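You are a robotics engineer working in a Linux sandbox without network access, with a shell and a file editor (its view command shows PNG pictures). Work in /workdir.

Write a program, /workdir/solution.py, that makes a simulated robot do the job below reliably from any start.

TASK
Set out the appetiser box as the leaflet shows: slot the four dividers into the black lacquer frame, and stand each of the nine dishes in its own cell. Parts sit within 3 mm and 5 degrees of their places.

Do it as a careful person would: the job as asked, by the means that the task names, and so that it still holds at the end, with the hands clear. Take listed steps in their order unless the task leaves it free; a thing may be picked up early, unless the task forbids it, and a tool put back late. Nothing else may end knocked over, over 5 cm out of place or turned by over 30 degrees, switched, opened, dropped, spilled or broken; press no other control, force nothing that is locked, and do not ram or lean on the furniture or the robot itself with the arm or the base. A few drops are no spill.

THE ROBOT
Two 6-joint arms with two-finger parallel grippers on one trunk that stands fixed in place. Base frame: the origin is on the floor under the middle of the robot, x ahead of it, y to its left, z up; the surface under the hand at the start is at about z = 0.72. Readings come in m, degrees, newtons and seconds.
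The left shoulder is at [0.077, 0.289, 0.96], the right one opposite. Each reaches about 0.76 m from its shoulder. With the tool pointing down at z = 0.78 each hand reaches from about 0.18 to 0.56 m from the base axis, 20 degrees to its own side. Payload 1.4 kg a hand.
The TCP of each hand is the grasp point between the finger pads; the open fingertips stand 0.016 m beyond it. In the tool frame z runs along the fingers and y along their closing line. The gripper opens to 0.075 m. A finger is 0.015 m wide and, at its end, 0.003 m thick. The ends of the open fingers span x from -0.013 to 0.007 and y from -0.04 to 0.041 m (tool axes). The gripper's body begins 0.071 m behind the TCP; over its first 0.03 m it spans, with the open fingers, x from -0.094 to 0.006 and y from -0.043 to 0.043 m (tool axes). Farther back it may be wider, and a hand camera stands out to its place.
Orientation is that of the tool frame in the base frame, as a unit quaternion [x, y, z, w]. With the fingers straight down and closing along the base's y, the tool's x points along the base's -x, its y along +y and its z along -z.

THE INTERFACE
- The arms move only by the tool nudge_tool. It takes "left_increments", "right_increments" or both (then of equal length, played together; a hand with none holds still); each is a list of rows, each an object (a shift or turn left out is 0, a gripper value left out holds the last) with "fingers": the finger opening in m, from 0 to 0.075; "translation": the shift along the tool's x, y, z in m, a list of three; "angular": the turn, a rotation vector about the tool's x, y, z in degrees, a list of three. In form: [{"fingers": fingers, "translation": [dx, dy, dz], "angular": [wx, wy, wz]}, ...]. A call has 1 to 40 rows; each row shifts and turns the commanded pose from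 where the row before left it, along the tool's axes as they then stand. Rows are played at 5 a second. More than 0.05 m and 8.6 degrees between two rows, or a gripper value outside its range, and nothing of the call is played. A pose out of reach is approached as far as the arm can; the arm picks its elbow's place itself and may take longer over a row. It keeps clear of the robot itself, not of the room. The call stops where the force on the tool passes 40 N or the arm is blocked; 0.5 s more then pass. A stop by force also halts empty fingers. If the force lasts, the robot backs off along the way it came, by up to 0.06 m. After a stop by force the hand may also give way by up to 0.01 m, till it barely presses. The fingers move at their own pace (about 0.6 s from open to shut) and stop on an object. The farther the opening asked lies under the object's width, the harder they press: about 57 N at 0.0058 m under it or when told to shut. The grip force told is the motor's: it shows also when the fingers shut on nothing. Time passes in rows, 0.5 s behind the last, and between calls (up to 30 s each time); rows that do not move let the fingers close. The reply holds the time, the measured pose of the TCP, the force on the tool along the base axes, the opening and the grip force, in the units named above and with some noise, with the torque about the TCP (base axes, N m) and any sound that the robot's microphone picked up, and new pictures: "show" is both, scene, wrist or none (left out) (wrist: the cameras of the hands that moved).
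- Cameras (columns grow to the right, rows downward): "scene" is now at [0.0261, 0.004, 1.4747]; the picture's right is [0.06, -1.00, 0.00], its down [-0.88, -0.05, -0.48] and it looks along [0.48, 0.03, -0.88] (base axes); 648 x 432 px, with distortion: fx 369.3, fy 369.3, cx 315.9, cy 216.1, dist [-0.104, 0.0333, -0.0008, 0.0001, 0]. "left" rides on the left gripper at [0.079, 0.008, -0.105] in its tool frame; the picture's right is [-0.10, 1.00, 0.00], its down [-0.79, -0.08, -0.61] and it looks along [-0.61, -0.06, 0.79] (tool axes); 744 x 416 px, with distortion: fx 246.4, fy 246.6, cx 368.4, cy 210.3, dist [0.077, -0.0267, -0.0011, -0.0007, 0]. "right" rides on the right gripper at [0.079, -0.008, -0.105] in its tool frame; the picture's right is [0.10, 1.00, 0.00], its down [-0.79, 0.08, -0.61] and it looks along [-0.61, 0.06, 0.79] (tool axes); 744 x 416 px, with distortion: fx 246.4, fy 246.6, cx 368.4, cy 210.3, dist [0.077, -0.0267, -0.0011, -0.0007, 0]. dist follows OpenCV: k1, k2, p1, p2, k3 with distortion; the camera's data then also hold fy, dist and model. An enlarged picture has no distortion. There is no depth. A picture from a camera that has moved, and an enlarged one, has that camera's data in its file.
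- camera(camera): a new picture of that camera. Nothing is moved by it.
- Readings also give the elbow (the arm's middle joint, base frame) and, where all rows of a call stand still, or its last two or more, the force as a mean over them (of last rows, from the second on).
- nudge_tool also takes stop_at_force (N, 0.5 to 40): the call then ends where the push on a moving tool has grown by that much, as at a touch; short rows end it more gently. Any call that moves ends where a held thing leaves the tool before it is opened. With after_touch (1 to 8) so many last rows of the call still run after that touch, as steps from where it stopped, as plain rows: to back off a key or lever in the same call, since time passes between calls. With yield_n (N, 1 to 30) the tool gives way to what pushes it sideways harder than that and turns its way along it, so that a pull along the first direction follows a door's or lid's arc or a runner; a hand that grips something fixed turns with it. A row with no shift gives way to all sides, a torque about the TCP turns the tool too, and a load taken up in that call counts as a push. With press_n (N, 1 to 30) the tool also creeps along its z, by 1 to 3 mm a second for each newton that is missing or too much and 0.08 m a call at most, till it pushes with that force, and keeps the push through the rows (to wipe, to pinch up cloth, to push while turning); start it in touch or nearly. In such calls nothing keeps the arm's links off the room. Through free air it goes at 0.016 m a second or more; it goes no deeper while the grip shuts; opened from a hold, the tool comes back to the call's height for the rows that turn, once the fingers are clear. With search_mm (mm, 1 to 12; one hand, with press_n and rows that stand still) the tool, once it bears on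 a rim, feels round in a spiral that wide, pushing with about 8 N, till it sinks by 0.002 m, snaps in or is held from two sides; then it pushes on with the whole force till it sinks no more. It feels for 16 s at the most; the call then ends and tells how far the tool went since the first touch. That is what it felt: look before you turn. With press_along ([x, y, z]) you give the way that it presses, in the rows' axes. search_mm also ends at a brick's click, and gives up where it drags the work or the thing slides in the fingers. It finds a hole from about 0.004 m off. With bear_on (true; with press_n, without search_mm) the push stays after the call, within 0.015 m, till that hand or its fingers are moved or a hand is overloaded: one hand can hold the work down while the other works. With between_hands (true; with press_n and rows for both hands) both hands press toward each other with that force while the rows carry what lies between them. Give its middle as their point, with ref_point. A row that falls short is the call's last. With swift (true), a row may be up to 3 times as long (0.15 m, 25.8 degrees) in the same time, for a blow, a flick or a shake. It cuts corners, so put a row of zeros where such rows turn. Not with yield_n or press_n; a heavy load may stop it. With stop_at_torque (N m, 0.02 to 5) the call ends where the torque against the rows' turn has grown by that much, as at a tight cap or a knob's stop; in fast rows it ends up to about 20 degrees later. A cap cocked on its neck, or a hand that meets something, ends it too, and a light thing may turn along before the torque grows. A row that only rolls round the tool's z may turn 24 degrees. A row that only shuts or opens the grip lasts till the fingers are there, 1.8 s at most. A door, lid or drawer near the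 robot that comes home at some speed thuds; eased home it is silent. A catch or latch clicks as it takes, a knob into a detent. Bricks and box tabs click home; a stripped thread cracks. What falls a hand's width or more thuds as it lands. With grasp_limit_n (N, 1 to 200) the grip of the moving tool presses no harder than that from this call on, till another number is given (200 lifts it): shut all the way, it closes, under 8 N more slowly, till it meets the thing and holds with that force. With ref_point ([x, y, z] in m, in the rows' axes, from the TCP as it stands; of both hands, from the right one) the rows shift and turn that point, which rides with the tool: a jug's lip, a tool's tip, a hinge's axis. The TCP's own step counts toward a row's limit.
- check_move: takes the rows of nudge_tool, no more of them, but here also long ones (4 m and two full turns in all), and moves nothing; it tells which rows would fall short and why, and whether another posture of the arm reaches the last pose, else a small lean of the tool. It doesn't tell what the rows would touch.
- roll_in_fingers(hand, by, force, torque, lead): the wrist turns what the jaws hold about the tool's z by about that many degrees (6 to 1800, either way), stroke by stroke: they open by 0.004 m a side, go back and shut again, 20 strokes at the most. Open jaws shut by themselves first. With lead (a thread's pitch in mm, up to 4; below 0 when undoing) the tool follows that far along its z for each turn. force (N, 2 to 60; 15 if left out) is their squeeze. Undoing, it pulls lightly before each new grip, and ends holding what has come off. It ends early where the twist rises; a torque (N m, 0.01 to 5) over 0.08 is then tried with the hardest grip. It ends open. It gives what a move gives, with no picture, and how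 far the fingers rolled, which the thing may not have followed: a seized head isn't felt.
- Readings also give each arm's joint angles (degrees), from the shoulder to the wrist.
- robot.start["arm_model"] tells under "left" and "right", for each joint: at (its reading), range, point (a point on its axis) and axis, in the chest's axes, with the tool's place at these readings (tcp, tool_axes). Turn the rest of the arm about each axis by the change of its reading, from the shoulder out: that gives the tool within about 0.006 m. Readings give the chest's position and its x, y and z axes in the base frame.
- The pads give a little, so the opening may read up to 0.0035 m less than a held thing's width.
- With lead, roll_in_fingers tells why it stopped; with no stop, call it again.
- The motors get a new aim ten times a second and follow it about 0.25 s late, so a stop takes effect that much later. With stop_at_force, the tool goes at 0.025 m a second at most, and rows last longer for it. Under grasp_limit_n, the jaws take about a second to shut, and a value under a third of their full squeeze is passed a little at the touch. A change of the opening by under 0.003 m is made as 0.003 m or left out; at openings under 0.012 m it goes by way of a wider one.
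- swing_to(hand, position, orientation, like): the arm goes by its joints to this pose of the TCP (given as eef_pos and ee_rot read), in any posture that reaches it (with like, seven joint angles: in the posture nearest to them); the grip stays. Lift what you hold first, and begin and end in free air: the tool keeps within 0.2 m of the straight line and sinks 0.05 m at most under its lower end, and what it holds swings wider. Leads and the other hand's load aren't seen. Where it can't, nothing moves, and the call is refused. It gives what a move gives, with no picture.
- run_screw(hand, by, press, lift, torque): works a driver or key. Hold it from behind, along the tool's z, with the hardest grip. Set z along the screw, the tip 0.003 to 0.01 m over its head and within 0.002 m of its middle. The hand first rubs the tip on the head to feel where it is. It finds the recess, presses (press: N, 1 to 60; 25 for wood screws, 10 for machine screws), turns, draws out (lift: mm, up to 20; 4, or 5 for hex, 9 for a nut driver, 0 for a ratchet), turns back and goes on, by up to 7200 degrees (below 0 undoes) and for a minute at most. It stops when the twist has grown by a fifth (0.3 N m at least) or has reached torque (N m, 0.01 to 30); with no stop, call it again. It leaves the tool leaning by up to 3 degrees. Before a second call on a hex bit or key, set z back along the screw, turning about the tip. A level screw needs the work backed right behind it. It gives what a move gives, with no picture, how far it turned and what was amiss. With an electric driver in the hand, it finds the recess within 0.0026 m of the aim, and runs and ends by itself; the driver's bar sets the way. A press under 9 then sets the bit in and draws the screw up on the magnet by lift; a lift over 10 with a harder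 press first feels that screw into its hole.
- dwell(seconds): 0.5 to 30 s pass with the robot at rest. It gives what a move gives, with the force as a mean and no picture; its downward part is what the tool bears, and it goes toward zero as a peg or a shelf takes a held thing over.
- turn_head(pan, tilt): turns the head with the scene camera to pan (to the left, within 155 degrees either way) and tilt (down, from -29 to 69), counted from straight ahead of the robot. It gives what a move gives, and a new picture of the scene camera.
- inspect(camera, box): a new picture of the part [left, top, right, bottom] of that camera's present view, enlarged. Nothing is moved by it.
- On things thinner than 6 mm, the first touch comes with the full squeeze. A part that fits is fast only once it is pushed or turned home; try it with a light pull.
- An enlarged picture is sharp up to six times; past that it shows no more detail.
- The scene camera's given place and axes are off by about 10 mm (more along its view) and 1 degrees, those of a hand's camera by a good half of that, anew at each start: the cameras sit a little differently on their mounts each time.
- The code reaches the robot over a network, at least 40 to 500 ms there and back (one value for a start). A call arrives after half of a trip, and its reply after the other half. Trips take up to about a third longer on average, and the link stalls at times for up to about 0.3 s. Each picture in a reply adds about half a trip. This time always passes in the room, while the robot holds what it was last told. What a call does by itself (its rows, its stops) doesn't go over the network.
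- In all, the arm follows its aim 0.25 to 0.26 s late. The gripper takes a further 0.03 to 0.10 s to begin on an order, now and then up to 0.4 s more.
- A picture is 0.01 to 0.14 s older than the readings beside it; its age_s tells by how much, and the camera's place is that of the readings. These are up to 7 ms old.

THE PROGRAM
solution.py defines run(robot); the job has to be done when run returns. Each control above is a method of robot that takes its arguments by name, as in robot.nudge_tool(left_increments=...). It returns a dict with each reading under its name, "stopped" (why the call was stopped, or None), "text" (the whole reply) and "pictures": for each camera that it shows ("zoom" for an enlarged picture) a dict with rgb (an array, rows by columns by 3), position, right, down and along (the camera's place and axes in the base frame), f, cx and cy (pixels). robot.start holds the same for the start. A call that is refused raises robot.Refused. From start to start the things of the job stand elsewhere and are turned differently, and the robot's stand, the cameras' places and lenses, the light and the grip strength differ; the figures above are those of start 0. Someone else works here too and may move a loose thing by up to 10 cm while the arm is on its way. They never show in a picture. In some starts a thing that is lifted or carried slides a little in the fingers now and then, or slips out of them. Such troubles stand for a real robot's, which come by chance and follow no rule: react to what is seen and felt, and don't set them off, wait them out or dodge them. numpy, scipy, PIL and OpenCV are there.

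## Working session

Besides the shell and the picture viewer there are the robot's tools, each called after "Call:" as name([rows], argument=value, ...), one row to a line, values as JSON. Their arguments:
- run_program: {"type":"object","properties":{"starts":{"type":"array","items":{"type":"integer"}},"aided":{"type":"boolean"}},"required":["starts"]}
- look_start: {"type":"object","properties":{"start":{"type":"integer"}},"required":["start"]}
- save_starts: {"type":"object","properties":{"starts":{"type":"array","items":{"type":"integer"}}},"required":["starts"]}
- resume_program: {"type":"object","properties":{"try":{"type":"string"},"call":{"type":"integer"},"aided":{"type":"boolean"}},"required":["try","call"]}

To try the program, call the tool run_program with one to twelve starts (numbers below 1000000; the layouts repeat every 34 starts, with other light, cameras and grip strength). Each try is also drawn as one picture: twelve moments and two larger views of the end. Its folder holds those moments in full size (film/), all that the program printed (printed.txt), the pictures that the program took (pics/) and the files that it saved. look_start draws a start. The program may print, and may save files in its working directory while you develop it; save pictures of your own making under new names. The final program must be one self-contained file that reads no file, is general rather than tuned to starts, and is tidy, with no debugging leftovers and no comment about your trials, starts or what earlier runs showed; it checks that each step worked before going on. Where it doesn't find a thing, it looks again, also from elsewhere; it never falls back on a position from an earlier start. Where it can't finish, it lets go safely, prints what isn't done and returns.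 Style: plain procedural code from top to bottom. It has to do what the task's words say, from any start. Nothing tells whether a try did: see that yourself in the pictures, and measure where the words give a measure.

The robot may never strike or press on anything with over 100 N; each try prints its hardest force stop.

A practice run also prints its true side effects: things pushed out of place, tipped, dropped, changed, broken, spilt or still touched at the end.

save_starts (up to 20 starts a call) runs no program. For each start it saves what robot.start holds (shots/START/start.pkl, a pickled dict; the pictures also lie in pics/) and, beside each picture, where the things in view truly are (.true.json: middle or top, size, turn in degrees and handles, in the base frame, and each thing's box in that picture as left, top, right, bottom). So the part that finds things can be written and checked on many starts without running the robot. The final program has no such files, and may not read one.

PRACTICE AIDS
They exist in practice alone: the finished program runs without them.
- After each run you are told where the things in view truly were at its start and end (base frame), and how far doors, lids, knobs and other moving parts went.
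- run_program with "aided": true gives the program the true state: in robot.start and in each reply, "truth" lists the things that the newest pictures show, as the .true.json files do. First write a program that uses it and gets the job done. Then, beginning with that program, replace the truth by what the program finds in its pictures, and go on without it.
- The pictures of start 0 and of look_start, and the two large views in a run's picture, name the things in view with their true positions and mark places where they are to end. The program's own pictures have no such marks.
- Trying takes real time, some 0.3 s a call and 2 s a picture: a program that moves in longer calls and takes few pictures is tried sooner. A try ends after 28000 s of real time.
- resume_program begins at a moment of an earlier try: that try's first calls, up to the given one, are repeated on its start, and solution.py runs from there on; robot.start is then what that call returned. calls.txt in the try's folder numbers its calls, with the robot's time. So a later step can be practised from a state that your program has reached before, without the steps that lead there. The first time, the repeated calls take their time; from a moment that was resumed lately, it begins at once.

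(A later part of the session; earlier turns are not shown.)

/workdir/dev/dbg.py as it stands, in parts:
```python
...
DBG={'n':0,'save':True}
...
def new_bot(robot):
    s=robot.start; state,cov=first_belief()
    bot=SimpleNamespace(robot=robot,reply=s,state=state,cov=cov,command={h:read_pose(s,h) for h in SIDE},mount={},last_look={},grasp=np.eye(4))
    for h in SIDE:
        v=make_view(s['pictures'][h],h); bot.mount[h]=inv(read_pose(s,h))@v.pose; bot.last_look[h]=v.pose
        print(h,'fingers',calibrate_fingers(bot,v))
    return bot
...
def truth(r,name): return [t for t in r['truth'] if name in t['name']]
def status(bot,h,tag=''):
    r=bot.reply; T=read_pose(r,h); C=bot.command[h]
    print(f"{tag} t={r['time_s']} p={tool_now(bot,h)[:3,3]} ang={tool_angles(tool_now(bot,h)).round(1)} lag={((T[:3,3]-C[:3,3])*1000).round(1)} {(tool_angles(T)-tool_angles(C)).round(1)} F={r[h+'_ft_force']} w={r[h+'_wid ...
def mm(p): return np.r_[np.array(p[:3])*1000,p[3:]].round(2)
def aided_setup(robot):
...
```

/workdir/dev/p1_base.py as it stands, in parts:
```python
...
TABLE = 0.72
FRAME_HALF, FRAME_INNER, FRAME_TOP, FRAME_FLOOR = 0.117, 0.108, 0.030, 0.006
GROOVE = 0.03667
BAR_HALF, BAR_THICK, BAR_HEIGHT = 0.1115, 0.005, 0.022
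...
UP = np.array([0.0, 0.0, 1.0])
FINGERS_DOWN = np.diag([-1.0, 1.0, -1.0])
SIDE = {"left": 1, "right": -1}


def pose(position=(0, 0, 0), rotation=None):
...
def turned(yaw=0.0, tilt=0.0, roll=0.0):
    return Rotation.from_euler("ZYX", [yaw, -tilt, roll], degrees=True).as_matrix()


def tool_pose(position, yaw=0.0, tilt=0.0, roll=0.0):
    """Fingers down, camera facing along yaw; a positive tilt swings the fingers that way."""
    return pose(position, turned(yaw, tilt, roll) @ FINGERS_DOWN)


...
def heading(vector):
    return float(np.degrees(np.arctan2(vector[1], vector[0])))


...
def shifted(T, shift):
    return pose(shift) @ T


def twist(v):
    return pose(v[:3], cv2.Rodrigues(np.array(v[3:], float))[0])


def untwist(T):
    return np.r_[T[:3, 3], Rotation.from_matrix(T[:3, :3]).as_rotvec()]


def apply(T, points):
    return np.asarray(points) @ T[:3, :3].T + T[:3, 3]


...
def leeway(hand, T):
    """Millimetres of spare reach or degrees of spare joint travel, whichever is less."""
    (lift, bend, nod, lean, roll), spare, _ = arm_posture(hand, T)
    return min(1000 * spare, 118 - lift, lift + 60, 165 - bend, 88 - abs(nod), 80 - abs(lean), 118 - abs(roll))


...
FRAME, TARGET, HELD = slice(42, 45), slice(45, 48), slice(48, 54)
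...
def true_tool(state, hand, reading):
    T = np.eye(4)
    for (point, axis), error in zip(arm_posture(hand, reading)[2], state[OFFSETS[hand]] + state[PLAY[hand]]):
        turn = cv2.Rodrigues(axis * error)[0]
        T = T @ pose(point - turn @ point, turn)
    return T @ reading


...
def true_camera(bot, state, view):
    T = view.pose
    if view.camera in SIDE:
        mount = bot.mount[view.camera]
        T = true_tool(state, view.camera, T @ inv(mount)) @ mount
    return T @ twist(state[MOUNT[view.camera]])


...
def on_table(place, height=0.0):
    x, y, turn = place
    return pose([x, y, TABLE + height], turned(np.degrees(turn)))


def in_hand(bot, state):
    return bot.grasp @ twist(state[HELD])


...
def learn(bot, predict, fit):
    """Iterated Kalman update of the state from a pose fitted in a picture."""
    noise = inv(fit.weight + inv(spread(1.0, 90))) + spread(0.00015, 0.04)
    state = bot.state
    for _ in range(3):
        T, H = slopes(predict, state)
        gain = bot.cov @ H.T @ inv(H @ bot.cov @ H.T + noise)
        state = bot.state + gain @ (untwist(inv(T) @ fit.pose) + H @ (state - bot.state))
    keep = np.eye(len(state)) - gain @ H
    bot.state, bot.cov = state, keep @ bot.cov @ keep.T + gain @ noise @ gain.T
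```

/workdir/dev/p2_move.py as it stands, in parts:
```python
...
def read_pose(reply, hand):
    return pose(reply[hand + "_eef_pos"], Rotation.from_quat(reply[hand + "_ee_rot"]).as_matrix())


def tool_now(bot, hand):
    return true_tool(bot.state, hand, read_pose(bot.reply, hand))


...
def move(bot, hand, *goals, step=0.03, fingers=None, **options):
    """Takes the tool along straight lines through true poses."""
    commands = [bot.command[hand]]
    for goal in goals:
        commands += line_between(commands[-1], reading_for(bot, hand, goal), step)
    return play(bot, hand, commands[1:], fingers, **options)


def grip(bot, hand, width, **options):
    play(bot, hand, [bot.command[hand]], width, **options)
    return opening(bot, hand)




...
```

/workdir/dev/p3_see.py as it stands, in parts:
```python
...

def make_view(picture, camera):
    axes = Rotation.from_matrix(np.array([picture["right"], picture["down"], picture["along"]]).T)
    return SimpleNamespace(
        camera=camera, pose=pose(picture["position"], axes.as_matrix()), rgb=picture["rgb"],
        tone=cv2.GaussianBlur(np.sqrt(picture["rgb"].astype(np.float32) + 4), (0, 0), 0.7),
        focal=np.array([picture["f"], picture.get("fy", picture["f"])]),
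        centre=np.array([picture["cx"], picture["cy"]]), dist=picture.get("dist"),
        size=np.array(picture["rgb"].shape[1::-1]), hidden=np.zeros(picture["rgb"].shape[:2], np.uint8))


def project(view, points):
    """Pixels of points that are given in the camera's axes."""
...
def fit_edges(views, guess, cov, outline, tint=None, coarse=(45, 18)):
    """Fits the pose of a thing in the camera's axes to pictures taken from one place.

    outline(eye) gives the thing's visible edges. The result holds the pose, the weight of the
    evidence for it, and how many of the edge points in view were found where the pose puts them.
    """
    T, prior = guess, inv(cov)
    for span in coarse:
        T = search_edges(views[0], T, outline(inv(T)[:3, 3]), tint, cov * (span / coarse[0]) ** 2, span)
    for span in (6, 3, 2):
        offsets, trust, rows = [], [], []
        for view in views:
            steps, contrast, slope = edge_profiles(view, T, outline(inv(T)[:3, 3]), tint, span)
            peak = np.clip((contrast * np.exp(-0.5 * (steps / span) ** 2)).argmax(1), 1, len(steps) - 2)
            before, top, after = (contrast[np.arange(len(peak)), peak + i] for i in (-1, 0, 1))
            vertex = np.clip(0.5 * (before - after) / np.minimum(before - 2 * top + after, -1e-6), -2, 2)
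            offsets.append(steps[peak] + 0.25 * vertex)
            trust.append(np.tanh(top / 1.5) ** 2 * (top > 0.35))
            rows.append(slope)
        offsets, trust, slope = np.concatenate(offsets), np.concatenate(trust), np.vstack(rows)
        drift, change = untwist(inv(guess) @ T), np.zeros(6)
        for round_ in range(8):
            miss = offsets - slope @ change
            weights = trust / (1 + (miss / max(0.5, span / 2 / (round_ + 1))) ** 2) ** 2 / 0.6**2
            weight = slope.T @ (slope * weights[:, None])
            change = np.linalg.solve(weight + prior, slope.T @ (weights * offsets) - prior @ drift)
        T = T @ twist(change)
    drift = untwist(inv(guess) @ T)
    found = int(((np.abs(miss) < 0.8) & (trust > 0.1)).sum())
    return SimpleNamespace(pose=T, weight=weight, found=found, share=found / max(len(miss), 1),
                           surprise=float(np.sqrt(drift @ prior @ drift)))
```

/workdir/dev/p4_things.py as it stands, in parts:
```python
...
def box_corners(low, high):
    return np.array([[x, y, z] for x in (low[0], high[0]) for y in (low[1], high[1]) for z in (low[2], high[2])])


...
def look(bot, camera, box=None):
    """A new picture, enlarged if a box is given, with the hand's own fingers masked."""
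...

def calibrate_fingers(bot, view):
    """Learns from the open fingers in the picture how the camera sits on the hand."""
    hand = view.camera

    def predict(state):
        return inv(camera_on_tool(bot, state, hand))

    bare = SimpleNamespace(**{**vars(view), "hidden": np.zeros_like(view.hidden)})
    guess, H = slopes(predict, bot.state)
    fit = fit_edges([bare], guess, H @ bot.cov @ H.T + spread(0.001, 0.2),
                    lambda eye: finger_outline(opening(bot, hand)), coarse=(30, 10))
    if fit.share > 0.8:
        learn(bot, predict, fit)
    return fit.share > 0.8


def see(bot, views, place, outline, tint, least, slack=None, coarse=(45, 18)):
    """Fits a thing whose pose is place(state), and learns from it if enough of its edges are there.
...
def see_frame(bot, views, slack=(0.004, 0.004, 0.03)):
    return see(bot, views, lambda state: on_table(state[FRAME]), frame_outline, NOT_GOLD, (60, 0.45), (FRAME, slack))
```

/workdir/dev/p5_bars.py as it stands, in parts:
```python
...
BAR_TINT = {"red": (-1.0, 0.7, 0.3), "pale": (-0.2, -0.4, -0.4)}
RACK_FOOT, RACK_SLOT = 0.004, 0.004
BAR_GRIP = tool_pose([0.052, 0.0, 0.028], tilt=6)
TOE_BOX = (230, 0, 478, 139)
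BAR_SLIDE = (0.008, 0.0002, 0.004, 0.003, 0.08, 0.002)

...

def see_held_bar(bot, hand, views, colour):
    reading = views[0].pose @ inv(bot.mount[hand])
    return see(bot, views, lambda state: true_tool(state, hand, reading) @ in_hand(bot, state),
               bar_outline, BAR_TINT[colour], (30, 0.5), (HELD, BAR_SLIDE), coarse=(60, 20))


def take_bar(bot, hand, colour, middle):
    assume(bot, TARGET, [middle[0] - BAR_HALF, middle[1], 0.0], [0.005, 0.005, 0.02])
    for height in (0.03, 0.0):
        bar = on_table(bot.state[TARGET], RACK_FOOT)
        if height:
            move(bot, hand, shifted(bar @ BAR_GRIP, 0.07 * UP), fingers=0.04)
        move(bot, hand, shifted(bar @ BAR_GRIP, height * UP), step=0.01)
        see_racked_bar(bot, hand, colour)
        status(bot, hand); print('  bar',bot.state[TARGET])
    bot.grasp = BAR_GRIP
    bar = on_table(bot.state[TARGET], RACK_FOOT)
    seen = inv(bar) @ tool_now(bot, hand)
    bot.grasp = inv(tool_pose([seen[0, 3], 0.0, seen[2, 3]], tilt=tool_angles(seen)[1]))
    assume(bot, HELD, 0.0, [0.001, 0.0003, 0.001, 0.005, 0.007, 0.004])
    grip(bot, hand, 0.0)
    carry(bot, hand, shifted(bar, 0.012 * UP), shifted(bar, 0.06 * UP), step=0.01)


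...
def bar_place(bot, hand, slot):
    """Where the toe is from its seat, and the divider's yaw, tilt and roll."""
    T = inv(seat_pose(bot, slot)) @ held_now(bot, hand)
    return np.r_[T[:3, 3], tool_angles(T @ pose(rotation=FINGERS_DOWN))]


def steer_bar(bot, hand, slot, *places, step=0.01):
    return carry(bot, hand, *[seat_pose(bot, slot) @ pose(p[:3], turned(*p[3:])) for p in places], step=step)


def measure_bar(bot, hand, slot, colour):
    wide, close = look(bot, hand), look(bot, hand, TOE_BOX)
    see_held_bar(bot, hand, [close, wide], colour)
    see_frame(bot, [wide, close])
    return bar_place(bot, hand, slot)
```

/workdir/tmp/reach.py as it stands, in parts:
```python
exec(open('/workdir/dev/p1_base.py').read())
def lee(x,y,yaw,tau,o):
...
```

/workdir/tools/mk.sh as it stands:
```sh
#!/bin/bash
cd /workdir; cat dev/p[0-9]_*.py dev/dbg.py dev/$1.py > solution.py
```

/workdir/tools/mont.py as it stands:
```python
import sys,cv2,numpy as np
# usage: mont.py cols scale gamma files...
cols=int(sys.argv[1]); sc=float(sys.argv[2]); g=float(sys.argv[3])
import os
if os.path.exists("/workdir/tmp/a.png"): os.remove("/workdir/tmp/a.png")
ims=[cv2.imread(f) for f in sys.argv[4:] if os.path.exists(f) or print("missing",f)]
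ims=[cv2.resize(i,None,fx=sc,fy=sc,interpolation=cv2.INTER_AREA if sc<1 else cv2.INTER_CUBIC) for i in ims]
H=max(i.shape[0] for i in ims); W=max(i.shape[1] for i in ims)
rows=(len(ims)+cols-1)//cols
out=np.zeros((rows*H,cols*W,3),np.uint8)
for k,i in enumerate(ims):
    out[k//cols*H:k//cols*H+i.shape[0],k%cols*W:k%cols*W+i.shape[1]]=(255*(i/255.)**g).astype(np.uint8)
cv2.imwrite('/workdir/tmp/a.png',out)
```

View /workdir/tmp/a.png

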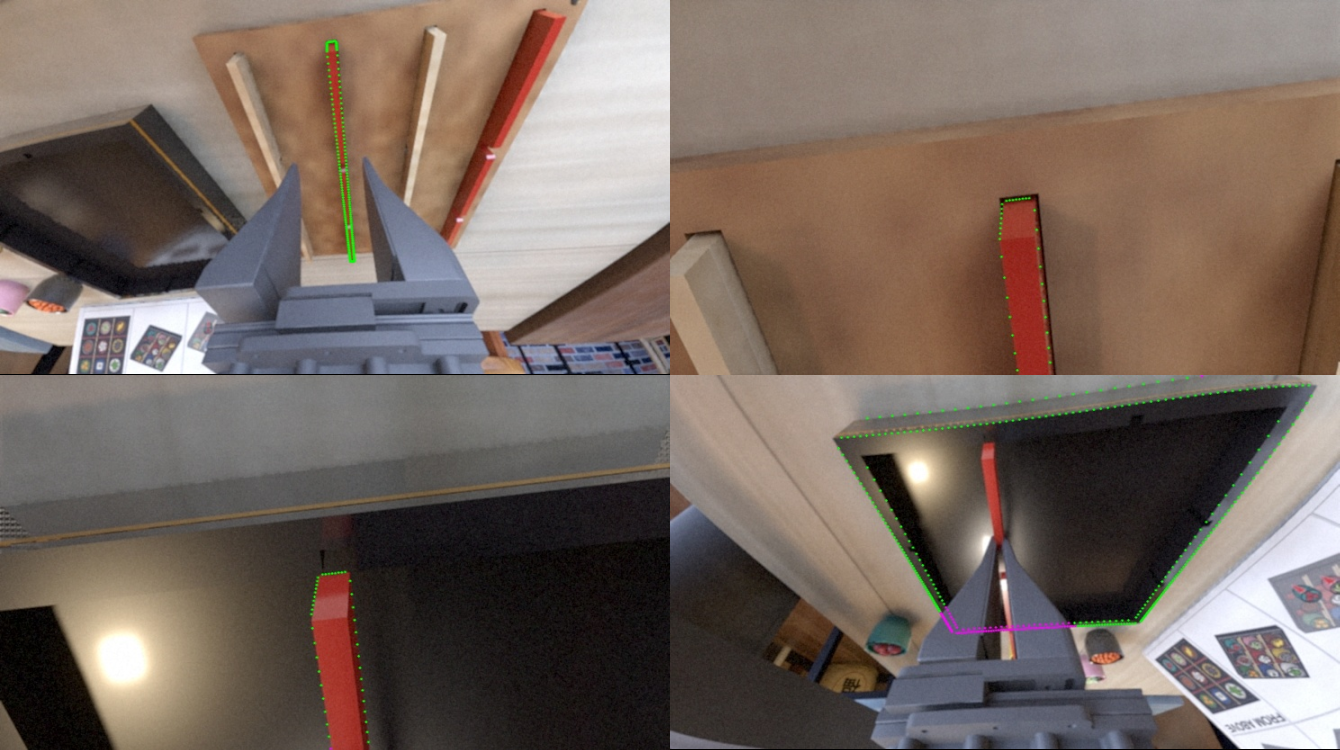

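```bash
cd /workdir && python3 - <<'EOF'
p=open('dev/p3_see.py').read()
p=p.replace('''    T, prior = guess, inv(cov)
    for span in coarse:''','''    T, prior = guess, np.eye(6 + len(views)) / EDGE_BIAS**2
    prior[:6, :6] = inv(cov)
    for span in coarse:''')
p=p.replace("        for view in views:\n            steps, contrast, slope","        for view, own in zip(views, np.eye(len(views))):\n            steps, contrast, slope")
p=p.replace("            rows.append(slope)\n","            rows.append(np.hstack([slope, np.tile(own, (len(slope), 1))]))\n")
p=p.replace("drift, change = untwist(inv(guess) @ T), np.zeros(6)","drift, change = np.r_[untwist(inv(guess) @ T), np.zeros(len(views))], np.zeros(len(prior))")
p=p.replace("        T = T @ twist(change)\n","        T = T @ twist(change[:6])\n")
p=p[:p.index("    drift = untwist(inv(guess) @ T)\n    found")]+'''    weight = weight[:6, :6] - weight[:6, 6:] @ inv((weight + prior)[6:, 6:]) @ weight[6:, :6]
    found = int(((np.abs(miss) < 0.8) & (trust > 0.1)).sum())
    return SimpleNamespace(pose=T, weight=weight, found=found, share=found / max(len(miss), 1))
'''
p=p.replace("def make_view(","EDGE_BIAS = 0.5  # pixels by which blur may move all edges of a picture outward or inward\n\n\ndef make_view(",1)
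open('dev/p3_see.py','w').write(p)
p=open('dev/p5_bars.py').read()
p=p.replace("        status(bot, hand); print('  bar',bot.state[TARGET])\n","")
p+='''

def wiggle(place, entry, size, cycles=1.5, rows=30):
    """Places that swing to and fro in one entry, ever wider and then narrower again."""
    phase = np.linspace(0, 1, rows)
    swing = size * np.sin(2 * np.pi * cycles * phase)
    return [place + s * np.eye(6)[entry] for s in swing]


def insert_bar(bot, hand, slot, colour):
    wall = FRAME_TOP - FRAME_FLOOR
    hover = np.array([0.0018, 0, wall + 0.005, 0, 4, 0])
    steer_bar(bot, hand, slot, hover + [0, 0, 0.03, 0, 0, 0], hover + [0, 0, 0.008, 0, 0, 0], step=0.03)
    measure_bar(bot, hand, slot, colour)
    trim = np.zeros(6)
    for _ in range(5):
        steer_bar(bot, hand, slot, hover + trim)
        error = hover - measure_bar(bot, hand, slot, colour)
        print('hover', mm(-error), 'held', mm(np.r_[bot.state[HELD][:3],np.degrees(bot.state[HELD][3:])]))
        if abs(error[0]) < 0.0007 and abs(error[1]) < 0.001:
            break
        trim[:2] += 0.6 * error[:2]
    down = hover + trim - [0, 0, 0.013, 0, 0, 0]
    steer_bar(bot, hand, slot, down, step=0.003)
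    place = measure_bar(bot, hand, slot, colour); print('down', mm(place), bot.reply[hand+'_ft_force'])
    for attempt in range(3):
        if place[2] < wall - 0.004:
            break
        steer_bar(bot, hand, slot, *wiggle(down, 1, 0.003 + 0.001 * attempt))
        place = measure_bar(bot, hand, slot, colour); print('wiggled', mm(place), bot.reply[hand+'_ft_force'])
    level = np.array([-0.003, 0, wall - 0.008, 0, 0.3, 0])
    steer_bar(bot, hand, slot, level + [0, 0, 0, 0, 3, 0], level + [0, 0, 0, 0, 1.5, 0], level, step=0.002)
    place = measure_bar(bot, hand, slot, colour); print('level', mm(place), bot.reply[hand+'_ft_force'], bot.reply[hand+'_ft_torque'])
    for attempt in range(3):
        if place[2] + 2 * BAR_HALF * np.sin(np.radians(place[4])) < wall - 0.004:
            break
        steer_bar(bot, hand, slot, *wiggle(level, 3, 1.2 + 0.5 * attempt))
        place = measure_bar(bot, hand, slot, colour); print('wiggled', mm(place), bot.reply[hand+'_ft_force'], bot.reply[hand+'_ft_torque'])
    steer_bar(bot, hand, slot, np.array([0, 0, -0.003, 0, -0.3, 0]), step=0.003)
    place = measure_bar(bot, hand, slot, colour); print('home', mm(place), bot.reply[hand+'_ft_force'], bot.reply[hand+'_ft_torque'])
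    grip(bot, hand, 0.025)
    move(bot, hand, shifted(tool_now(bot, hand), 0.06 * UP))
'''
open('dev/p5_bars.py','w').write(p)
EOF
cat > dev/e5.py <<'EOF'
def run(robot):
    DBG['save']=False; DBG['say']=0
    bot,r=aided_setup(robot); h='left'
    for colour,i,slot in (('red',1,(-90,GROOVE)),('red',0,(-90,-GROOVE)),('pale',1,(0,-GROOVE)),('pale',0,(0,GROOVE))):
        print('==',colour)
        take_bar(bot,h,colour,truth(r,colour)[i]['centre'])
        insert_bar(bot,h,slot,colour)
    move(bot,h,tool_pose([0.25,0.45,1.0]))
EOF
tools/mk.sh e5
```

```text
(no output)
```

Call:
run_program(starts=[3,31], aided=true)

```text
start 3: the program ran to its end; ended at 218 s after 177 calls; force stops 0; side effects: none; picture: runs/014_start3/film.png
truly, at the start (base frame, m): lacquer frame middle [0.356, 0.024, 0.735], turned -15.0 degrees; red divider middle [0.39, 0.348, 0.735], turned 0.0 degrees; pale divider middle [0.39, 0.296, 0.735], turned 0.0 degrees; red divider middle [0.39, 0.244, 0.735], turned 0.0 degrees; pale divider middle [0.39, 0.192, 0.735], turned 0.0 degrees; edamame dish middle [0.575, -0.077, 0.742], turned -57.0 degrees; tofu dish middle [0.676, -0.253, 0.742], turned 12.0 degrees; pumpkin dish middle [0.53, -0.478, 0.742], turned 60.0 degrees; black bean dish middle [0.39, -0.291, 0.742], turned 86.0 degrees; radish dish middle [0.281, -0.164, 0.742], turned -99.0 degrees; roe dish middle [0.471, -0.197, 0.742], turned -113.0 degrees; omelette dish middle [0.4, -0.428, 0.742], turned 102.0 degrees; cucumber dish middle [0.572, -0.301, 0.742], turned 122.0 degrees; plum dish middle [0.285, -0.364, 0.742], turned -103.0 degrees
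truly, at the end (base frame, m): lacquer frame middle [0.356, 0.024, 0.735], turned -15.0 degrees; red divider middle [0.32, 0.033, 0.739], turned -105.0 degrees; pale divider middle [0.365, 0.06, 0.739], turned -15.0 degrees; red divider middle [0.391, 0.015, 0.739], turned -105.0 degrees; pale divider middle [0.346, -0.012, 0.739], turned -15.0 degrees; edamame dish middle [0.575, -0.077, 0.742], turned -57.0 degrees; tofu dish middle [0.676, -0.253, 0.742], turned 12.0 degrees; pumpkin dish middle [0.53, -0.478, 0.742], turned 60.0 degrees; black bean dish middle [0.39, -0.291, 0.742], turned 86.0 degrees; radish dish middle [0.281, -0.164, 0.742], turned -99.0 degrees; roe dish middle [0.471, -0.197, 0.742], turned -113.0 degrees; omelette dish middle [0.4, -0.428, 0.742], turned 102.0 degrees; cucumber dish middle [0.572, -0.301, 0.742], turned 122.0 degrees; plum dish middle [0.285, -0.364, 0.742], turned -103.0 degrees; sushi boat leaflet middle [0.38, 0.791, 0.873], turned 180.0 degrees; lantern leaflet middle [0.33, -0.811, 0.873], turned 0.0 degrees
]
wiggled [ 0.48 -0.08  9.54  0.04  3.79 -0.17] [-1.0, 1.2, 0.0] [-0.07, 0.03, -0.02]
wiggled [-0.24 -0.21 11.72  0.31  1.29 -0.18] [2.4, -3.1, 2.2] [-0.39, 0.13, 0.06]
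home [-1.01  0.15 12.13  0.19 -1.36  0.45] [-3.2, -2.0, 17.8] [-0.42, 0.22, 0.21]
== red
hover [-1.98 -2.15  0.37  0.06 -0.04 -0.39] held [ 1.61 -0.25  0.45 -0.08 -0.17 -0.08]
hover [-0.57  0.02 -0.39 -0.11 -0.11 -0.14] held [ 1.62 -0.27  0.49 -0.06 -0.17 -0.1 ]
down [ 3.27 -0.25 16.88  0.06  7.95 -0.26] [0.0, 0.2, 0.8]
level [ 3.42 -0.89 11.86 -0.48  9.79 -0.43] [-1.1, 2.6, 3.8] [-0.52, 0.15, -0.12]
wiggled [ 1.08 -0.92 15.44 -0.27  1.26 -0.15] [-2.6, 1.6, 1.8] [-0.26, 0.08, -0.05]
wiggled [ 0.62 -0.06 15.96  0.22  0.99  0.14] [-2.3, -2.9, 4.1] [0.21, -0.05, 0.06]
home [0.73 0.21 9.17 0.06 6.88 0.13] [-1.9, -3.5, 29.5] [-0.61, 0.38, 0.16]
== pale
hover [-3.01  0.54 -0.59 -0.22  0.21  0.07] held [ 0.69  0.04  0.69  0.25 -0.63  0.02]
hover [ 1.52 -0.95 -1.14 -0.05  0.74 -0.05] held [ 0.67  0.06  0.79  0.26 -0.85  0.02]
hover [ 1.06 -0.61 -1.01 -0.    0.45  0.15] held [ 0.64  0.08  0.9   0.27 -1.03  0.03]
hover [ 1.1  -0.32 -0.71 -0.04  0.54  0.14] held [ 0.61  0.09  0.99  0.28 -1.19  0.02]
hover [ 1.07 -0.29 -0.69 -0.05  0.68  0.13] held [ 0.59  0.1   1.08  0.28 -1.32  0.02]
down [ 0.67  1.44 20.79  0.02  3.91 -0.08] [0.6, 0.1, 8.3]
wiggled [ 0.47  1.34 21.55 -0.11  3.19 -0.18] [0.0, 2.2, 5.4]
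wiggled [-0.21  0.69 23.73 -0.18  4.94 -0.11] [-0.7, 0.7, 8.8]
wiggled [ 5.15  0.25 13.1   0.26 15.16 -0.54] [-2.2, 1.8, 1.8]
level [ 2.17  0.08 13.27  0.35 -1.14  0.43] [-0.3, 1.2, 7.8] [-0.08, -0.42, 0.03]
home [ 3.25  0.19  6.93  0.34  6.38 -0.16] [4.6, 0.2, 26.3] [0.02, -0.16, 0.01]
== pale
hover [-2.23 -0.19  1.07 -0.39 -0.45 -0.01] held [ 2.14 -0.14  1.11 -0.04  0.14 -0.03]
hover [-1.4  -0.51 -0.57 -0.26 -0.39 -0.06] held [ 2.14 -0.15  1.15 -0.06  0.17 -0.05]
hover [ 0.72 -0.77 -0.06 -0.05 -0.33 -0.2 ] held [ 2.12 -0.15  1.21 -0.07  0.21 -0.06]
hover [ 0.74 -0.62 -0.22 -0.05 -0.25 -0.08] held [ 2.11 -0.15  1.25 -0.07  0.24 -0.06]
hover [-1.22  0.53 -1.02 -0.04 -0.4   0.05] held [ 2.02 -0.1   1.5  -0.06  0.14 -0.07]
down [ 2.95  0.23 18.81  0.03  7.33  0.02] [0.1, 0.1, 0.3]
level [ 2.94 -0.11 13.38  0.08  7.81  0.51] [-3.8, 2.0, 3.4] [-0.06, -0.39, -0.01]
wiggled [ 2.71 -0.35 12.03  0.35  8.72  0.2 ] [-0.9, 1.9, 1.0] [-0.02, -0.02, 0.01]
wiggled [0.6  0.43 7.59 0.36 2.7  0.03] [-0.8, 0.1, 0.2] [-0.02, -0.08, -0.07]
home [-0.11  0.12  5.39  0.17  2.15 -0.05] [2.7, -0.2, 20.8] [-0.14, -0.55, -0.03]

start 31: the program ran to its end; ended at 216 s after 177 calls; force stops 0; side effects: none; picture: runs/014_start31/film.png
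truly, at the start (base frame, m): lacquer frame middle [0.431, 0.113, 0.735], turned -84.0 degrees; red divider middle [0.39, 0.448, 0.735], turned 0.0 degrees; pale divider middle [0.39, 0.396, 0.735], turned 0.0 degrees; red divider middle [0.39, 0.344, 0.735], turned 0.0 degrees; pale divider middle [0.39, 0.292, 0.735], turned 0.0 degrees; edamame dish middle [0.232, -0.356, 0.742], turned -41.0 degrees; tofu dish middle [0.47, -0.347, 0.742], turned -117.0 degrees; pumpkin dish middle [0.358, -0.241, 0.742], turned 111.0 degrees; black bean dish middle [0.427, -0.081, 0.742], turned -111.0 degrees; radish dish middle [0.337, -0.138, 0.742], turned 16.0 degrees; roe dish middle [0.547, -0.087, 0.742], turned 22.0 degrees; omelette dish middle [0.456, -0.246, 0.742], turned 33.0 degrees; cucumber dish middle [0.557, -0.195, 0.742], turned 179.0 degrees; plum dish middle [0.238, -0.036, 0.742], turned -44.0 degrees; appetiser leaflet middle [0.731, 0.058, 0.853], turned -87.0 degrees
truly, at the end (base frame, m): lacquer frame middle [0.431, 0.113, 0.735], turned -84.0 degrees; red divider middle [0.395, 0.11, 0.739], turned -84.0 degrees; pale divider middle [0.427, 0.149, 0.739], turned 5.0 degrees; red divider middle [0.467, 0.116, 0.739], turned -85.0 degrees; pale divider middle [0.434, 0.076, 0.739], turned 5.0 degrees; edamame dish middle [0.232, -0.356, 0.742], turned -41.0 degrees; tofu dish middle [0.47, -0.347, 0.742], turned -117.0 degrees; pumpkin dish middle [0.358, -0.241, 0.742], turned 111.0 degrees; black bean dish middle [0.427, -0.081, 0.742], turned -111.0 degrees; radish dish middle [0.337, -0.138, 0.742], turned 16.0 degrees; roe dish middle [0.547, -0.087, 0.742], turned 22.0 degrees; omelette dish middle [0.456, -0.246, 0.742], turned 33.0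 degrees; cucumber dish middle [0.557, -0.195, 0.742], turned 179.0 degrees; plum dish middle [0.238, -0.036, 0.742], turned -44.0 degrees; lantern leaflet middle [0.33, -0.711, 0.873], turned 0.0 degrees
-1.2, 15.6] [-0.31, 0.05, 0.17]
== red
hover [-2.62 -0.99  0.88  0.17 -0.01 -0.13] held [-0.34 -0.26  0.52  0.35 -0.64 -0.01]
hover [ 1.21  1.24 -0.1  -0.01  0.38  0.12] held [-0.34 -0.25  0.57  0.39 -0.82 -0.01]
hover [ 1.57  0.31  0.47 -0.26  0.18  0.16] held [-0.36 -0.25  0.65  0.41 -0.95 -0.  ]
hover [ 1.59  0.4   0.61 -0.31  0.35  0.17] held [-0.37 -0.24  0.72  0.43 -1.1  -0.01]
hover [ 0.52 -1.08 -0.32 -0.26  0.33  0.04] held [-0.38 -0.24  0.75  0.43 -1.17 -0.  ]
down [ 1.64 -0.58 18.49 -0.07  4.38 -0.09] [-0.5, 0.3, 0.5]
level [ 0.77 -0.43 16.91  0.16  1.81 -0.16] [-2.8, 0.8, 0.5] [-0.09, 0.03, -0.02]
wiggled [ 1.56 -0.21 15.85  0.07  4.05 -0.2 ] [-0.6, -1.3, -0.5] [0.01, 0.03, 0.03]
wiggled [ 1.48 -0.39 15.27  0.4   1.53 -0.26] [1.8, -0.9, -0.2] [0.01, 0.03, 0.05]
wiggled [ 0.99 -0.57 15.28  0.31  1.73 -0.41] [2.5, -1.3, 0.1] [-0.06, 0.05, 0.0]
home [ 4.82 -0.5   1.07  0.3   3.77 -0.81] [-2.2, 0.8, 12.3] [-0.47, 0.04, -0.05]
== pale
hover [-1.34  0.27  3.34 -0.22  0.29  0.32] held [-0.03 -0.04  0.79  0.36 -0.97 -0.02]
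hover [ 1.11  0.48  1.8  -0.12  0.51  0.19] held [-0.09 -0.01  1.02  0.43 -1.16 -0.03]
hover [ 0.89 -1.55  1.59  0.01  0.29 -0.19] held [-0.13  0.01  1.18  0.47 -1.29 -0.04]
hover [-1.24  0.31  0.55 -0.13  0.13  0.11] held [-0.17  0.03  1.32  0.5  -1.39 -0.05]
hover [ 0.58 -0.79  1.34 -0.02  0.49  0.  ] held [-0.21  0.05  1.45  0.52 -1.49 -0.05]
down [ 3.36 -0.29 19.02  0.24  4.24  0.1 ] [-0.7, 0.0, 0.7]
level [ 0.93 -1.08 18.44  0.27  5.04  0.23] [-2.9, 2.2, -0.1] [0.0, -0.04, 0.02]
wiggled [ 0.59 -0.99 17.32  0.44  1.64  0.12] [-1.1, 0.7, 1.2] [0.02, -0.05, 0.04]
wiggled [ 1.6  -0.68 15.62  0.43  6.35  0.21] [-1.9, 0.6, 0.5] [0.01, -0.03, 0.0]
wiggled [ 0.45 -0.29 13.37  0.42  3.35  0.27] [0.5, 0.4, 0.7] [0.02, 0.01, 0.1]
home [ 0.12 -0.17  6.7   0.18  1.55  0.18] [0.1, 1.4, 17.4] [0.17, -0.64, 0.08]
== pale
hover [ 2.4  -0.79  1.7   0.03  0.71  0.15] held [-0.18 -0.1   0.92  0.34 -1.09  0.  ]
hover [ 0.38 -0.16  1.23  0.14  0.64  0.02] held [-0.27 -0.08  1.24  0.35 -1.35 -0.  ]
down [ 1.1   0.19 19.24  0.24  8.36  0.27] [-0.8, -0.1, 0.5]
level [ 0.63 -0.32 18.26  0.32  1.29  0.38] [-4.1, 0.9, 3.7] [0.08, -0.4, 0.06]
wiggled [ 0.96 -0.41 15.78  0.6   4.82  0.13] [1.5, 0.3, 0.8] [0.03, 0.0, 0.0]
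wiggled [ 0.87 -0.65 12.69  0.35  5.25  0.1 ] [1.7, -0.3, -1.2] [-0.01, -0.01, 0.07]
wiggled [-0.13 -0.02 15.86  0.44  1.26  0.1 ] [-2.7, 1.6, 0.4] [0.02, -0.02, 0.05]
home [0.21 0.79 7.81 0.17 2.13 0.48] [0.8, 0.1, 24.9] [0.17, -0.82, 0.12]
```

```bash
cd /workdir && python3 - <<'EOF'
p=open('dev/p1_base.py').read()
p=p.replace("0.117, 0.108, 0.030, 0.006","0.117, 0.108, 0.030, 0.008")
p=p.replace("return bot.grasp @ twist(state[HELD])","return twist(state[HELD]) @ bot.grasp")
open('dev/p1_base.py','w').write(p)
p=open('dev/p4_things.py').read()
p=p.replace('''def calibrate_fingers(''','''def look_at(bot, camera, points, margin=12):
    """A picture enlarged on some points of the room."""
    lens = bot.lens[camera]
    view = lens if camera == "scene" else SimpleNamespace(
        camera=camera, pose=read_pose(bot.reply, camera) @ bot.mount[camera])
    pixels = np.clip(project(lens, apply(inv(true_camera(bot, bot.state, view)), points)), 0, lens.size)
    low, high = pixels.min(0) - margin, pixels.max(0) + margin
    size = np.clip(((high - low) / lens.size).max(), 0.2, 1.0) * lens.size
    corner = np.clip((low + high - size) / 2, 0, lens.size - size)
    return look(bot, camera, np.r_[corner, corner + size])


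def calibrate_fingers(''')
open('dev/p4_things.py','w').write(p)
p=open('dev/dbg.py').read()
p=p.replace("grasp=np.eye(4))","grasp=np.eye(4),lens={c:make_view(s['pictures'][c],c) for c in ('left','right','scene')})")
open('dev/dbg.py','w').write(p)
p=open('dev/p5_bars.py').read()
p=p.replace("BAR_SLIDE = (0.008, 0.0002, 0.004, 0.003, 0.08, 0.002)","BAR_SLIDE = (0.005, 0.0001, 0.004, 0.001, 0.07, 0.001)")
a=p.index("def see_held_bar"); b=p.index("def take_bar")
p=p[:a]+'''def see_held_bar(bot, hand, views, colour):
    reading = views[0].pose @ inv(bot.mount[hand]) if views[0].camera == hand else read_pose(bot.reply, hand)
    return see(bot, views, lambda state: true_tool(state, hand, reading) @ in_hand(bot, state),
               bar_outline, BAR_TINT[colour], (30, 0.4), (HELD, BAR_SLIDE), coarse=(60, 20))


'''+p[b:]
a=p.index("def measure_bar"); b=p.index("def wiggle")
p=p[:a]+'''def watch_frame(bot, hand):
    """Puts the idle hand where its camera sees the frame from the side."""
    yaw = -65 * SIDE[hand]
    centre = on_table(bot.state[FRAME], 0.225)[:3, 3]
    move(bot, hand, tool_pose(centre - 0.235 * turned(yaw)[:, 0], yaw, 33), fingers=0.075)


def measure_bar(bot, hand, slot, colour, toe_in_view=False):
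    wide, close = look(bot, hand), look(bot, hand, TOE_BOX)
    see_frame(bot, [wide, close])
    side = look_at(bot, OTHER[hand], apply(on_table(bot.state[FRAME]), box_corners([-0.12, -0.12, 0], [0.12, 0.12, 0.05])))
    see_frame(bot, [side])
    bot.cov[HELD, HELD] += np.diag(np.square(BAR_SLIDE)) / 100
    see_held_bar(bot, hand, [side], colour)
    if toe_in_view:
        see_held_bar(bot, hand, [close, wide], colour)
    return bar_place(bot, hand, slot)


'''+p[b:]
p=p.replace("step=0.03)\n    measure_bar(bot, hand, slot, colour)","step=0.03)\n    measure_bar(bot, hand, slot, colour, True)")
p=p.replace("error = hover - measure_bar(bot, hand, slot, colour)","error = hover - measure_bar(bot, hand, slot, colour, True)")
p=p.replace("for _ in range(5):","for _ in range(3):").replace("abs(error[0]) < 0.0007 and abs(error[1]) < 0.001","abs(error[0]) < 0.0011 and abs(error[1]) < 0.0012")
p=p.replace("BAR_GRIP = tool_pose([0.052, 0.0, 0.028], tilt=6)","BAR_GRIP = tool_pose([0.052, 0.0, 0.027], tilt=6)")
open('dev/p5_bars.py','w').write(p)
p=open('dev/p1_base.py').read()
p=p.replace('SIDE = {"left": 1, "right": -1}\n','SIDE = {"left": 1, "right": -1}\nOTHER = {"left": "right", "right": "left"}\n')
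open('dev/p1_base.py','w').write(p)
EOF
cat > dev/e5.py <<'EOF'
def run(robot):
    DBG['save']=True; DBG['say']=1
    bot,r=aided_setup(robot); h='left'
    watch_frame(bot,'right'); status(bot,'right'); print('leeway',leeway('right',bot.command['right']))
    v=look(bot,'right'); calibrate_fingers(bot,v); see_frame(bot,[v])
    for colour,i,slot in (('red',1,(-90,GROOVE)),('red',0,(-90,-GROOVE)),('pale',1,(0,-GROOVE)),('pale',0,(0,GROOVE))):
        print('==',colour)
        take_bar(bot,h,colour,truth(r,colour)[i]['centre'])
        insert_bar(bot,h,slot,colour)
    move(bot,h,tool_pose([0.25,0.45,1.0]))
    h='right'; DBG['save']=False
    for name in ('black bean','tofu','roe'):
        c=np.array(truth(r,name)[0]['centre']); yaw=heading(c-[0.06,-0.3,0]); far=norm((c-[0.06,-0.3,0])[:2]); tilt=max(0,(far-0.45)*220)
        P=np.array([c[0],c[1],0.72]); box=P+box_corners([-.03,-.03,0],[.03,.03,.05])
        for T in (tool_pose(P+[0,0,0.09]-0.06*turned(yaw)[:,0],yaw,45),tool_pose(P+[0,0,0.12]+0.03*turned(yaw)[:,0],yaw,tilt+10),tool_pose(P+[0,0,0.045],yaw,tilt)):
            move(bot,h,T); look(bot,h); look_at(bot,h,box)
        grip(bot,h,0,grasp_limit_n=15); status(bot,h,name); look(bot,h); grip(bot,h,0.075); move(bot,h,shifted(T,0.1*UP))
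EOF
tools/mk.sh e5
```

```text
(no output)
```

Call:
run_program(starts=[65], aided=true)

```text
start 65: the program ran to its end; ended at 203 s after 203 calls; force stops 0; side effects: none; picture: runs/015_start65/film.png
truly, at the start (base frame, m): lacquer frame middle [0.431, 0.113, 0.735], turned -84.0 degrees; red divider middle [0.39, 0.448, 0.735], turned 0.0 degrees; pale divider middle [0.39, 0.396, 0.735], turned 0.0 degrees; red divider middle [0.39, 0.344, 0.735], turned 0.0 degrees; pale divider middle [0.39, 0.292, 0.735], turned 0.0 degrees; edamame dish middle [0.232, -0.356, 0.742], turned -41.0 degrees; tofu dish middle [0.47, -0.347, 0.742], turned -117.0 degrees; pumpkin dish middle [0.358, -0.241, 0.742], turned 111.0 degrees; black bean dish middle [0.427, -0.081, 0.742], turned -111.0 degrees; radish dish middle [0.337, -0.138, 0.742], turned 16.0 degrees; roe dish middle [0.547, -0.087, 0.742], turned 22.0 degrees; omelette dish middle [0.456, -0.246, 0.742], turned 33.0 degrees; cucumber dish middle [0.557, -0.195, 0.742], turned 179.0 degrees; plum dish middle [0.238, -0.036, 0.742], turned -44.0 degrees; lantern leaflet middle [0.33, -0.711, 0.873], turned 0.0 degrees; appetiser leaflet middle [0.731, 0.058, 0.853], turned -87.0 degrees
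truly, at the end (base frame, m): lacquer frame middle [0.431, 0.113, 0.735], turned -84.0 degrees; red divider middle [0.394, 0.109, 0.739], turned -85.0 degrees; pale divider middle [0.428, 0.149, 0.739], turned 6.0 degrees; red divider middle [0.467, 0.116, 0.739], turned -85.0 degrees; pale divider middle [0.435, 0.076, 0.739], turned 6.0 degrees; edamame dish middle [0.232, -0.356, 0.742], turned -41.0 degrees; pumpkin dish middle [0.358, -0.241, 0.742], turned 111.0 degrees; black bean dish middle [0.426, -0.079, 0.742], turned -111.0 degrees; radish dish middle [0.358, -0.078, 0.742], turned 14.0 degrees; roe dish middle [0.545, -0.082, 0.742], turned 22.0 degrees; omelette dish middle [0.456, -0.246, 0.742], turned 33.0 degrees; cucumber dish middle [0.557, -0.195, 0.742], turned 179.0 degrees; plum dish middle [0.238, -0.036, 0.742], turned -44.0 degrees; appetiser leaflet middle [0.731, 0.058, 0.853], turned -87.0 degrees
 share=0.80 surprise=2.1
   [78] frame_outline found=219 share=0.55 surprise=0.2
   [79] bar_outline found=196 share=0.76 surprise=0.5
wiggled [-0.83 -0.49 14.33  0.13  0.42 -0.04] [0.7, -0.3, -0.7] [0.01, 0.07, -0.06]
   [80] frame_outline found=167 share=0.66 surprise=2.0
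   [81] frame_outline found=208 share=0.52 surprise=0.4
   [82] bar_outline found=202 share=0.78 surprise=3.8
home [ 0.64 -1.59  0.6  -0.07  0.02 -0.36] [-1.8, 0.8, 6.6] [0.04, -0.27, 0.0]
== pale
   [83] racked_bar_outline found=209 share=0.97 surprise=2.2
   [84] racked_bar_outline found=143 share=0.88 surprise=0.9
   [85] frame_outline found=334 share=0.88 surprise=2.0
   [86] frame_outline found=225 share=0.56 surprise=0.3
   [87] bar_outline found=131 share=0.51 surprise=1.6
   [88] bar_outline found=97 share=0.95 surprise=3.1
   [89] frame_outline found=319 share=0.86 surprise=0.7
   [90] frame_outline found=264 share=0.66 surprise=2.3
   [91] bar_outline found=179 share=0.69 surprise=2.1
   [92] bar_outline found=95 share=0.93 surprise=3.0
hover [ 0.56  0.59  2.07  0.17 -0.13  0.51] held [ 0.24  0.13 -2.11 -0.17 -0.43  0.  ]
   [93] frame_outline found=279 share=0.83 surprise=0.9
   [94] frame_outline found=246 share=0.61 surprise=1.4
   [95] bar_outline found=181 share=0.70 surprise=1.8
down [ 3.37  0.1  15.79  0.11  3.99  0.43] [0.6, -0.1, 1.2]
   [96] frame_outline found=274 share=0.86 surprise=0.4
   [97] frame_outline found=281 share=0.70 surprise=2.4
   [98] bar_outline found=184 share=0.71 surprise=0.7
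level [-1.23 -0.3  15.12  0.1   0.75  0.07] [-2.1, 1.0, 0.8] [-0.01, -0.01, 0.04]
   [99] frame_outline found=261 share=0.84 surprise=1.4
   [100] frame_outline found=287 share=0.72 surprise=1.4
   [101] bar_outline found=194 share=0.75 surprise=0.4
wiggled [-1.51 -0.06 12.28  0.2   0.63 -0.02] [1.9, -1.2, -0.8] [0.0, 0.01, 0.05]
   [102] frame_outline found=243 share=0.87 surprise=1.4
   [103] frame_outline found=280 share=0.70 surprise=1.1
   [104] bar_outline found=200 share=0.78 surprise=2.7
home [ 0.32 -0.28  1.45  0.12 -0.08  0.5 ] [-3.1, 2.6, 8.2] [-0.02, -0.29, 0.08]
black bean t=175.6 p=[ 0.4288 -0.0806  0.7666] ang=[31.   0.  -0.1] lag=[1.8 0.4 1.6] [ 0.2  0.  -0.1] F=[-3.3, -0.6, 0.4] w=0.0508 g=14.3 
tofu t=188.3 p=[ 0.4715 -0.3475  0.7657] ang=[-6.7  0.  -0.1] lag=[ 1.6 -0.5  0.7] [-0.1  0.1 -0.1] F=[0.3, -0.6, 1.7] w=0.0512 g=14.5 
roe t=200.2 p=[ 0.5483 -0.0855  0.7657] ang=[23.7 18.1 -0.3] lag=[1.3 1.6 0.7] [ 0.   0.2 -0.2] F=[3.9, 1.0, 2.5] w=0.0508 g=13.6
```

```bash
cd /workdir && grep -v '^   \[' runs/015_start65/printed.txt | cut -c1-130 | head -32; R=runs/015_start65; Z=($(ls $R/pics/*zoom.png | tail -9)); W=($(ls $R/pics/*right.png | tail -12)); python3 tools/mont.py 3 0.62 0.8 $R/d091*0.jpg $R/d103*0.jpg $R/d104*0.jpg ${Z[0]} ${Z[1]} ${W[3]} ${Z[3]} ${Z[4]} ${W[7]} ${Z[6]} ${Z[7]} ${W[11]}; echo ${Z[@]} ${W[@]} | sed 's|runs/015_start65/pics/||g'
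```

```text
left fingers True
right fingers True
 t=18.4 p=[ 0.3299 -0.1002  0.944 ] ang=[64.4 32.9  0.3] lag=[-1.1 -0.3 -1. ] [-0.6 -0.1  0.3] F=[-2.2, -1.0, -0.6] w=0.0749 g=0.0
leeway 47.05042545945463
== red
hover [-1.71  0.64  0.33  0.31 -0.31 -0.39] held [-1.25  0.03 -0.99  0.06 -0.03 -0.02]
hover [-2.32 -0.64 -2.04  0.44 -0.39 -0.44] held [-1.26  0.09 -0.8   0.06 -0.1  -0.07]
hover [ 0.97 -0.07 -0.92  0.04 -0.25 -0.29] held [-1.16  0.13 -1.45  0.06 -0.13 -0.09]
down [ 3.34  0.24 16.4  -0.07  3.91  0.01] [-0.8, 0.6, 0.6]
level [ 0.62  0.37 13.78 -0.12  1.18  0.29] [-2.0, 0.1, 0.5] [-0.01, 0.03, -0.02]
wiggled [ 0.4  -0.02 11.66  0.11  0.61 -0.16] [0.0, -0.6, 0.0] [-0.01, -0.01, 0.03]
home [ 1.06  0.62  1.65 -0.13 -0.18  0.24] [0.7, -0.3, 7.7] [-0.18, 0.07, 0.01]
== red
hover [-1.99 -0.09  0.81  0.   -0.33 -0.01] held [-0.8  -0.22 -2.95 -0.    0.1   0.2 ]
hover [ 0.12  0.26  1.21  0.   -0.33  0.16] held [-0.9  -0.19 -2.77 -0.04  0.17  0.16]
down [ 3.39  0.42 16.55  0.13  3.56  0.07] [-0.6, 0.1, 0.5]
level [ 0.14  0.27 13.33 -0.46  1.92 -0.31] [-2.1, 1.2, -0.8] [-0.07, -0.01, 0.0]
wiggled [ 0.52 -0.3  13.12  0.15  0.28 -0.23] [-1.1, -1.7, -0.6] [0.03, 0.0, -0.06]
home [-7.71  2.65 -3.34  0.11  0.07  0.06] [-2.0, 3.0, 6.7] [-0.31, -0.07, -0.09]
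== pale
hover [ 1.04 -0.71  2.02 -0.21  0.33  0.14] held [ 0.44 -0.02 -5.51 -0.25 -0.14 -0.  ]
down [ 2.57 -1.14 14.67 -0.14  4.09  0.12] [0.1, 2.0, 0.8]
level [-1.03 -1.04 14.76  0.27  0.94  0.15] [-2.5, 0.8, 0.9] [0.0, -0.02, -0.04]
wiggled [-0.83 -0.49 14.33  0.13  0.42 -0.04] [0.7, -0.3, -0.7] [0.01, 0.07, -0.06]
home [ 0.64 -1.59  0.6  -0.07  0.02 -0.36] [-1.8, 0.8, 6.6] [0.04, -0.27, 0.0]
== pale
hover [ 0.56  0.59  2.07  0.17 -0.13  0.51] held [ 0.24  0.13 -2.11 -0.17 -0.43  0.  ]
down [ 3.37  0.1  15.79  0.11  3.99  0.43] [0.6, -0.1, 1.2]
level [-1.23 -0.3  15.12  0.1   0.75  0.07] [-2.1, 1.0, 0.8] [-0.01, -0.01, 0.04]
wiggled [-1.51 -0.06 12.28  0.2   0.63 -0.02] [1.9, -1.2, -0.8] [0.0, 0.01, 0.05]
home [ 0.32 -0.28  1.45  0.12 -0.08  0.5 ] [-3.1, 2.6, 8.2] [-0.02, -0.29, 0.08]
black bean t=175.6 p=[ 0.4288 -0.0806  0.7666] ang=[31.   0.  -0.1] lag=[1.8 0.4 1.6] [ 0.2  0.  -0.1] F=[-3.3, -0.6, 0.4] w=0.050
190_zoom.png 193_zoom.png 196_zoom.png 204_zoom.png 207_zoom.png 211_zoom.png 218_zoom.png 222_zoom.png 225_zoom.png 189_right.png 192_right.png 195_right.png 199_right.png 203_right.png 206_right.png 210_right.png 213_right.png 217_right.png 221_right.png 224_right.png 227_right.png
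```

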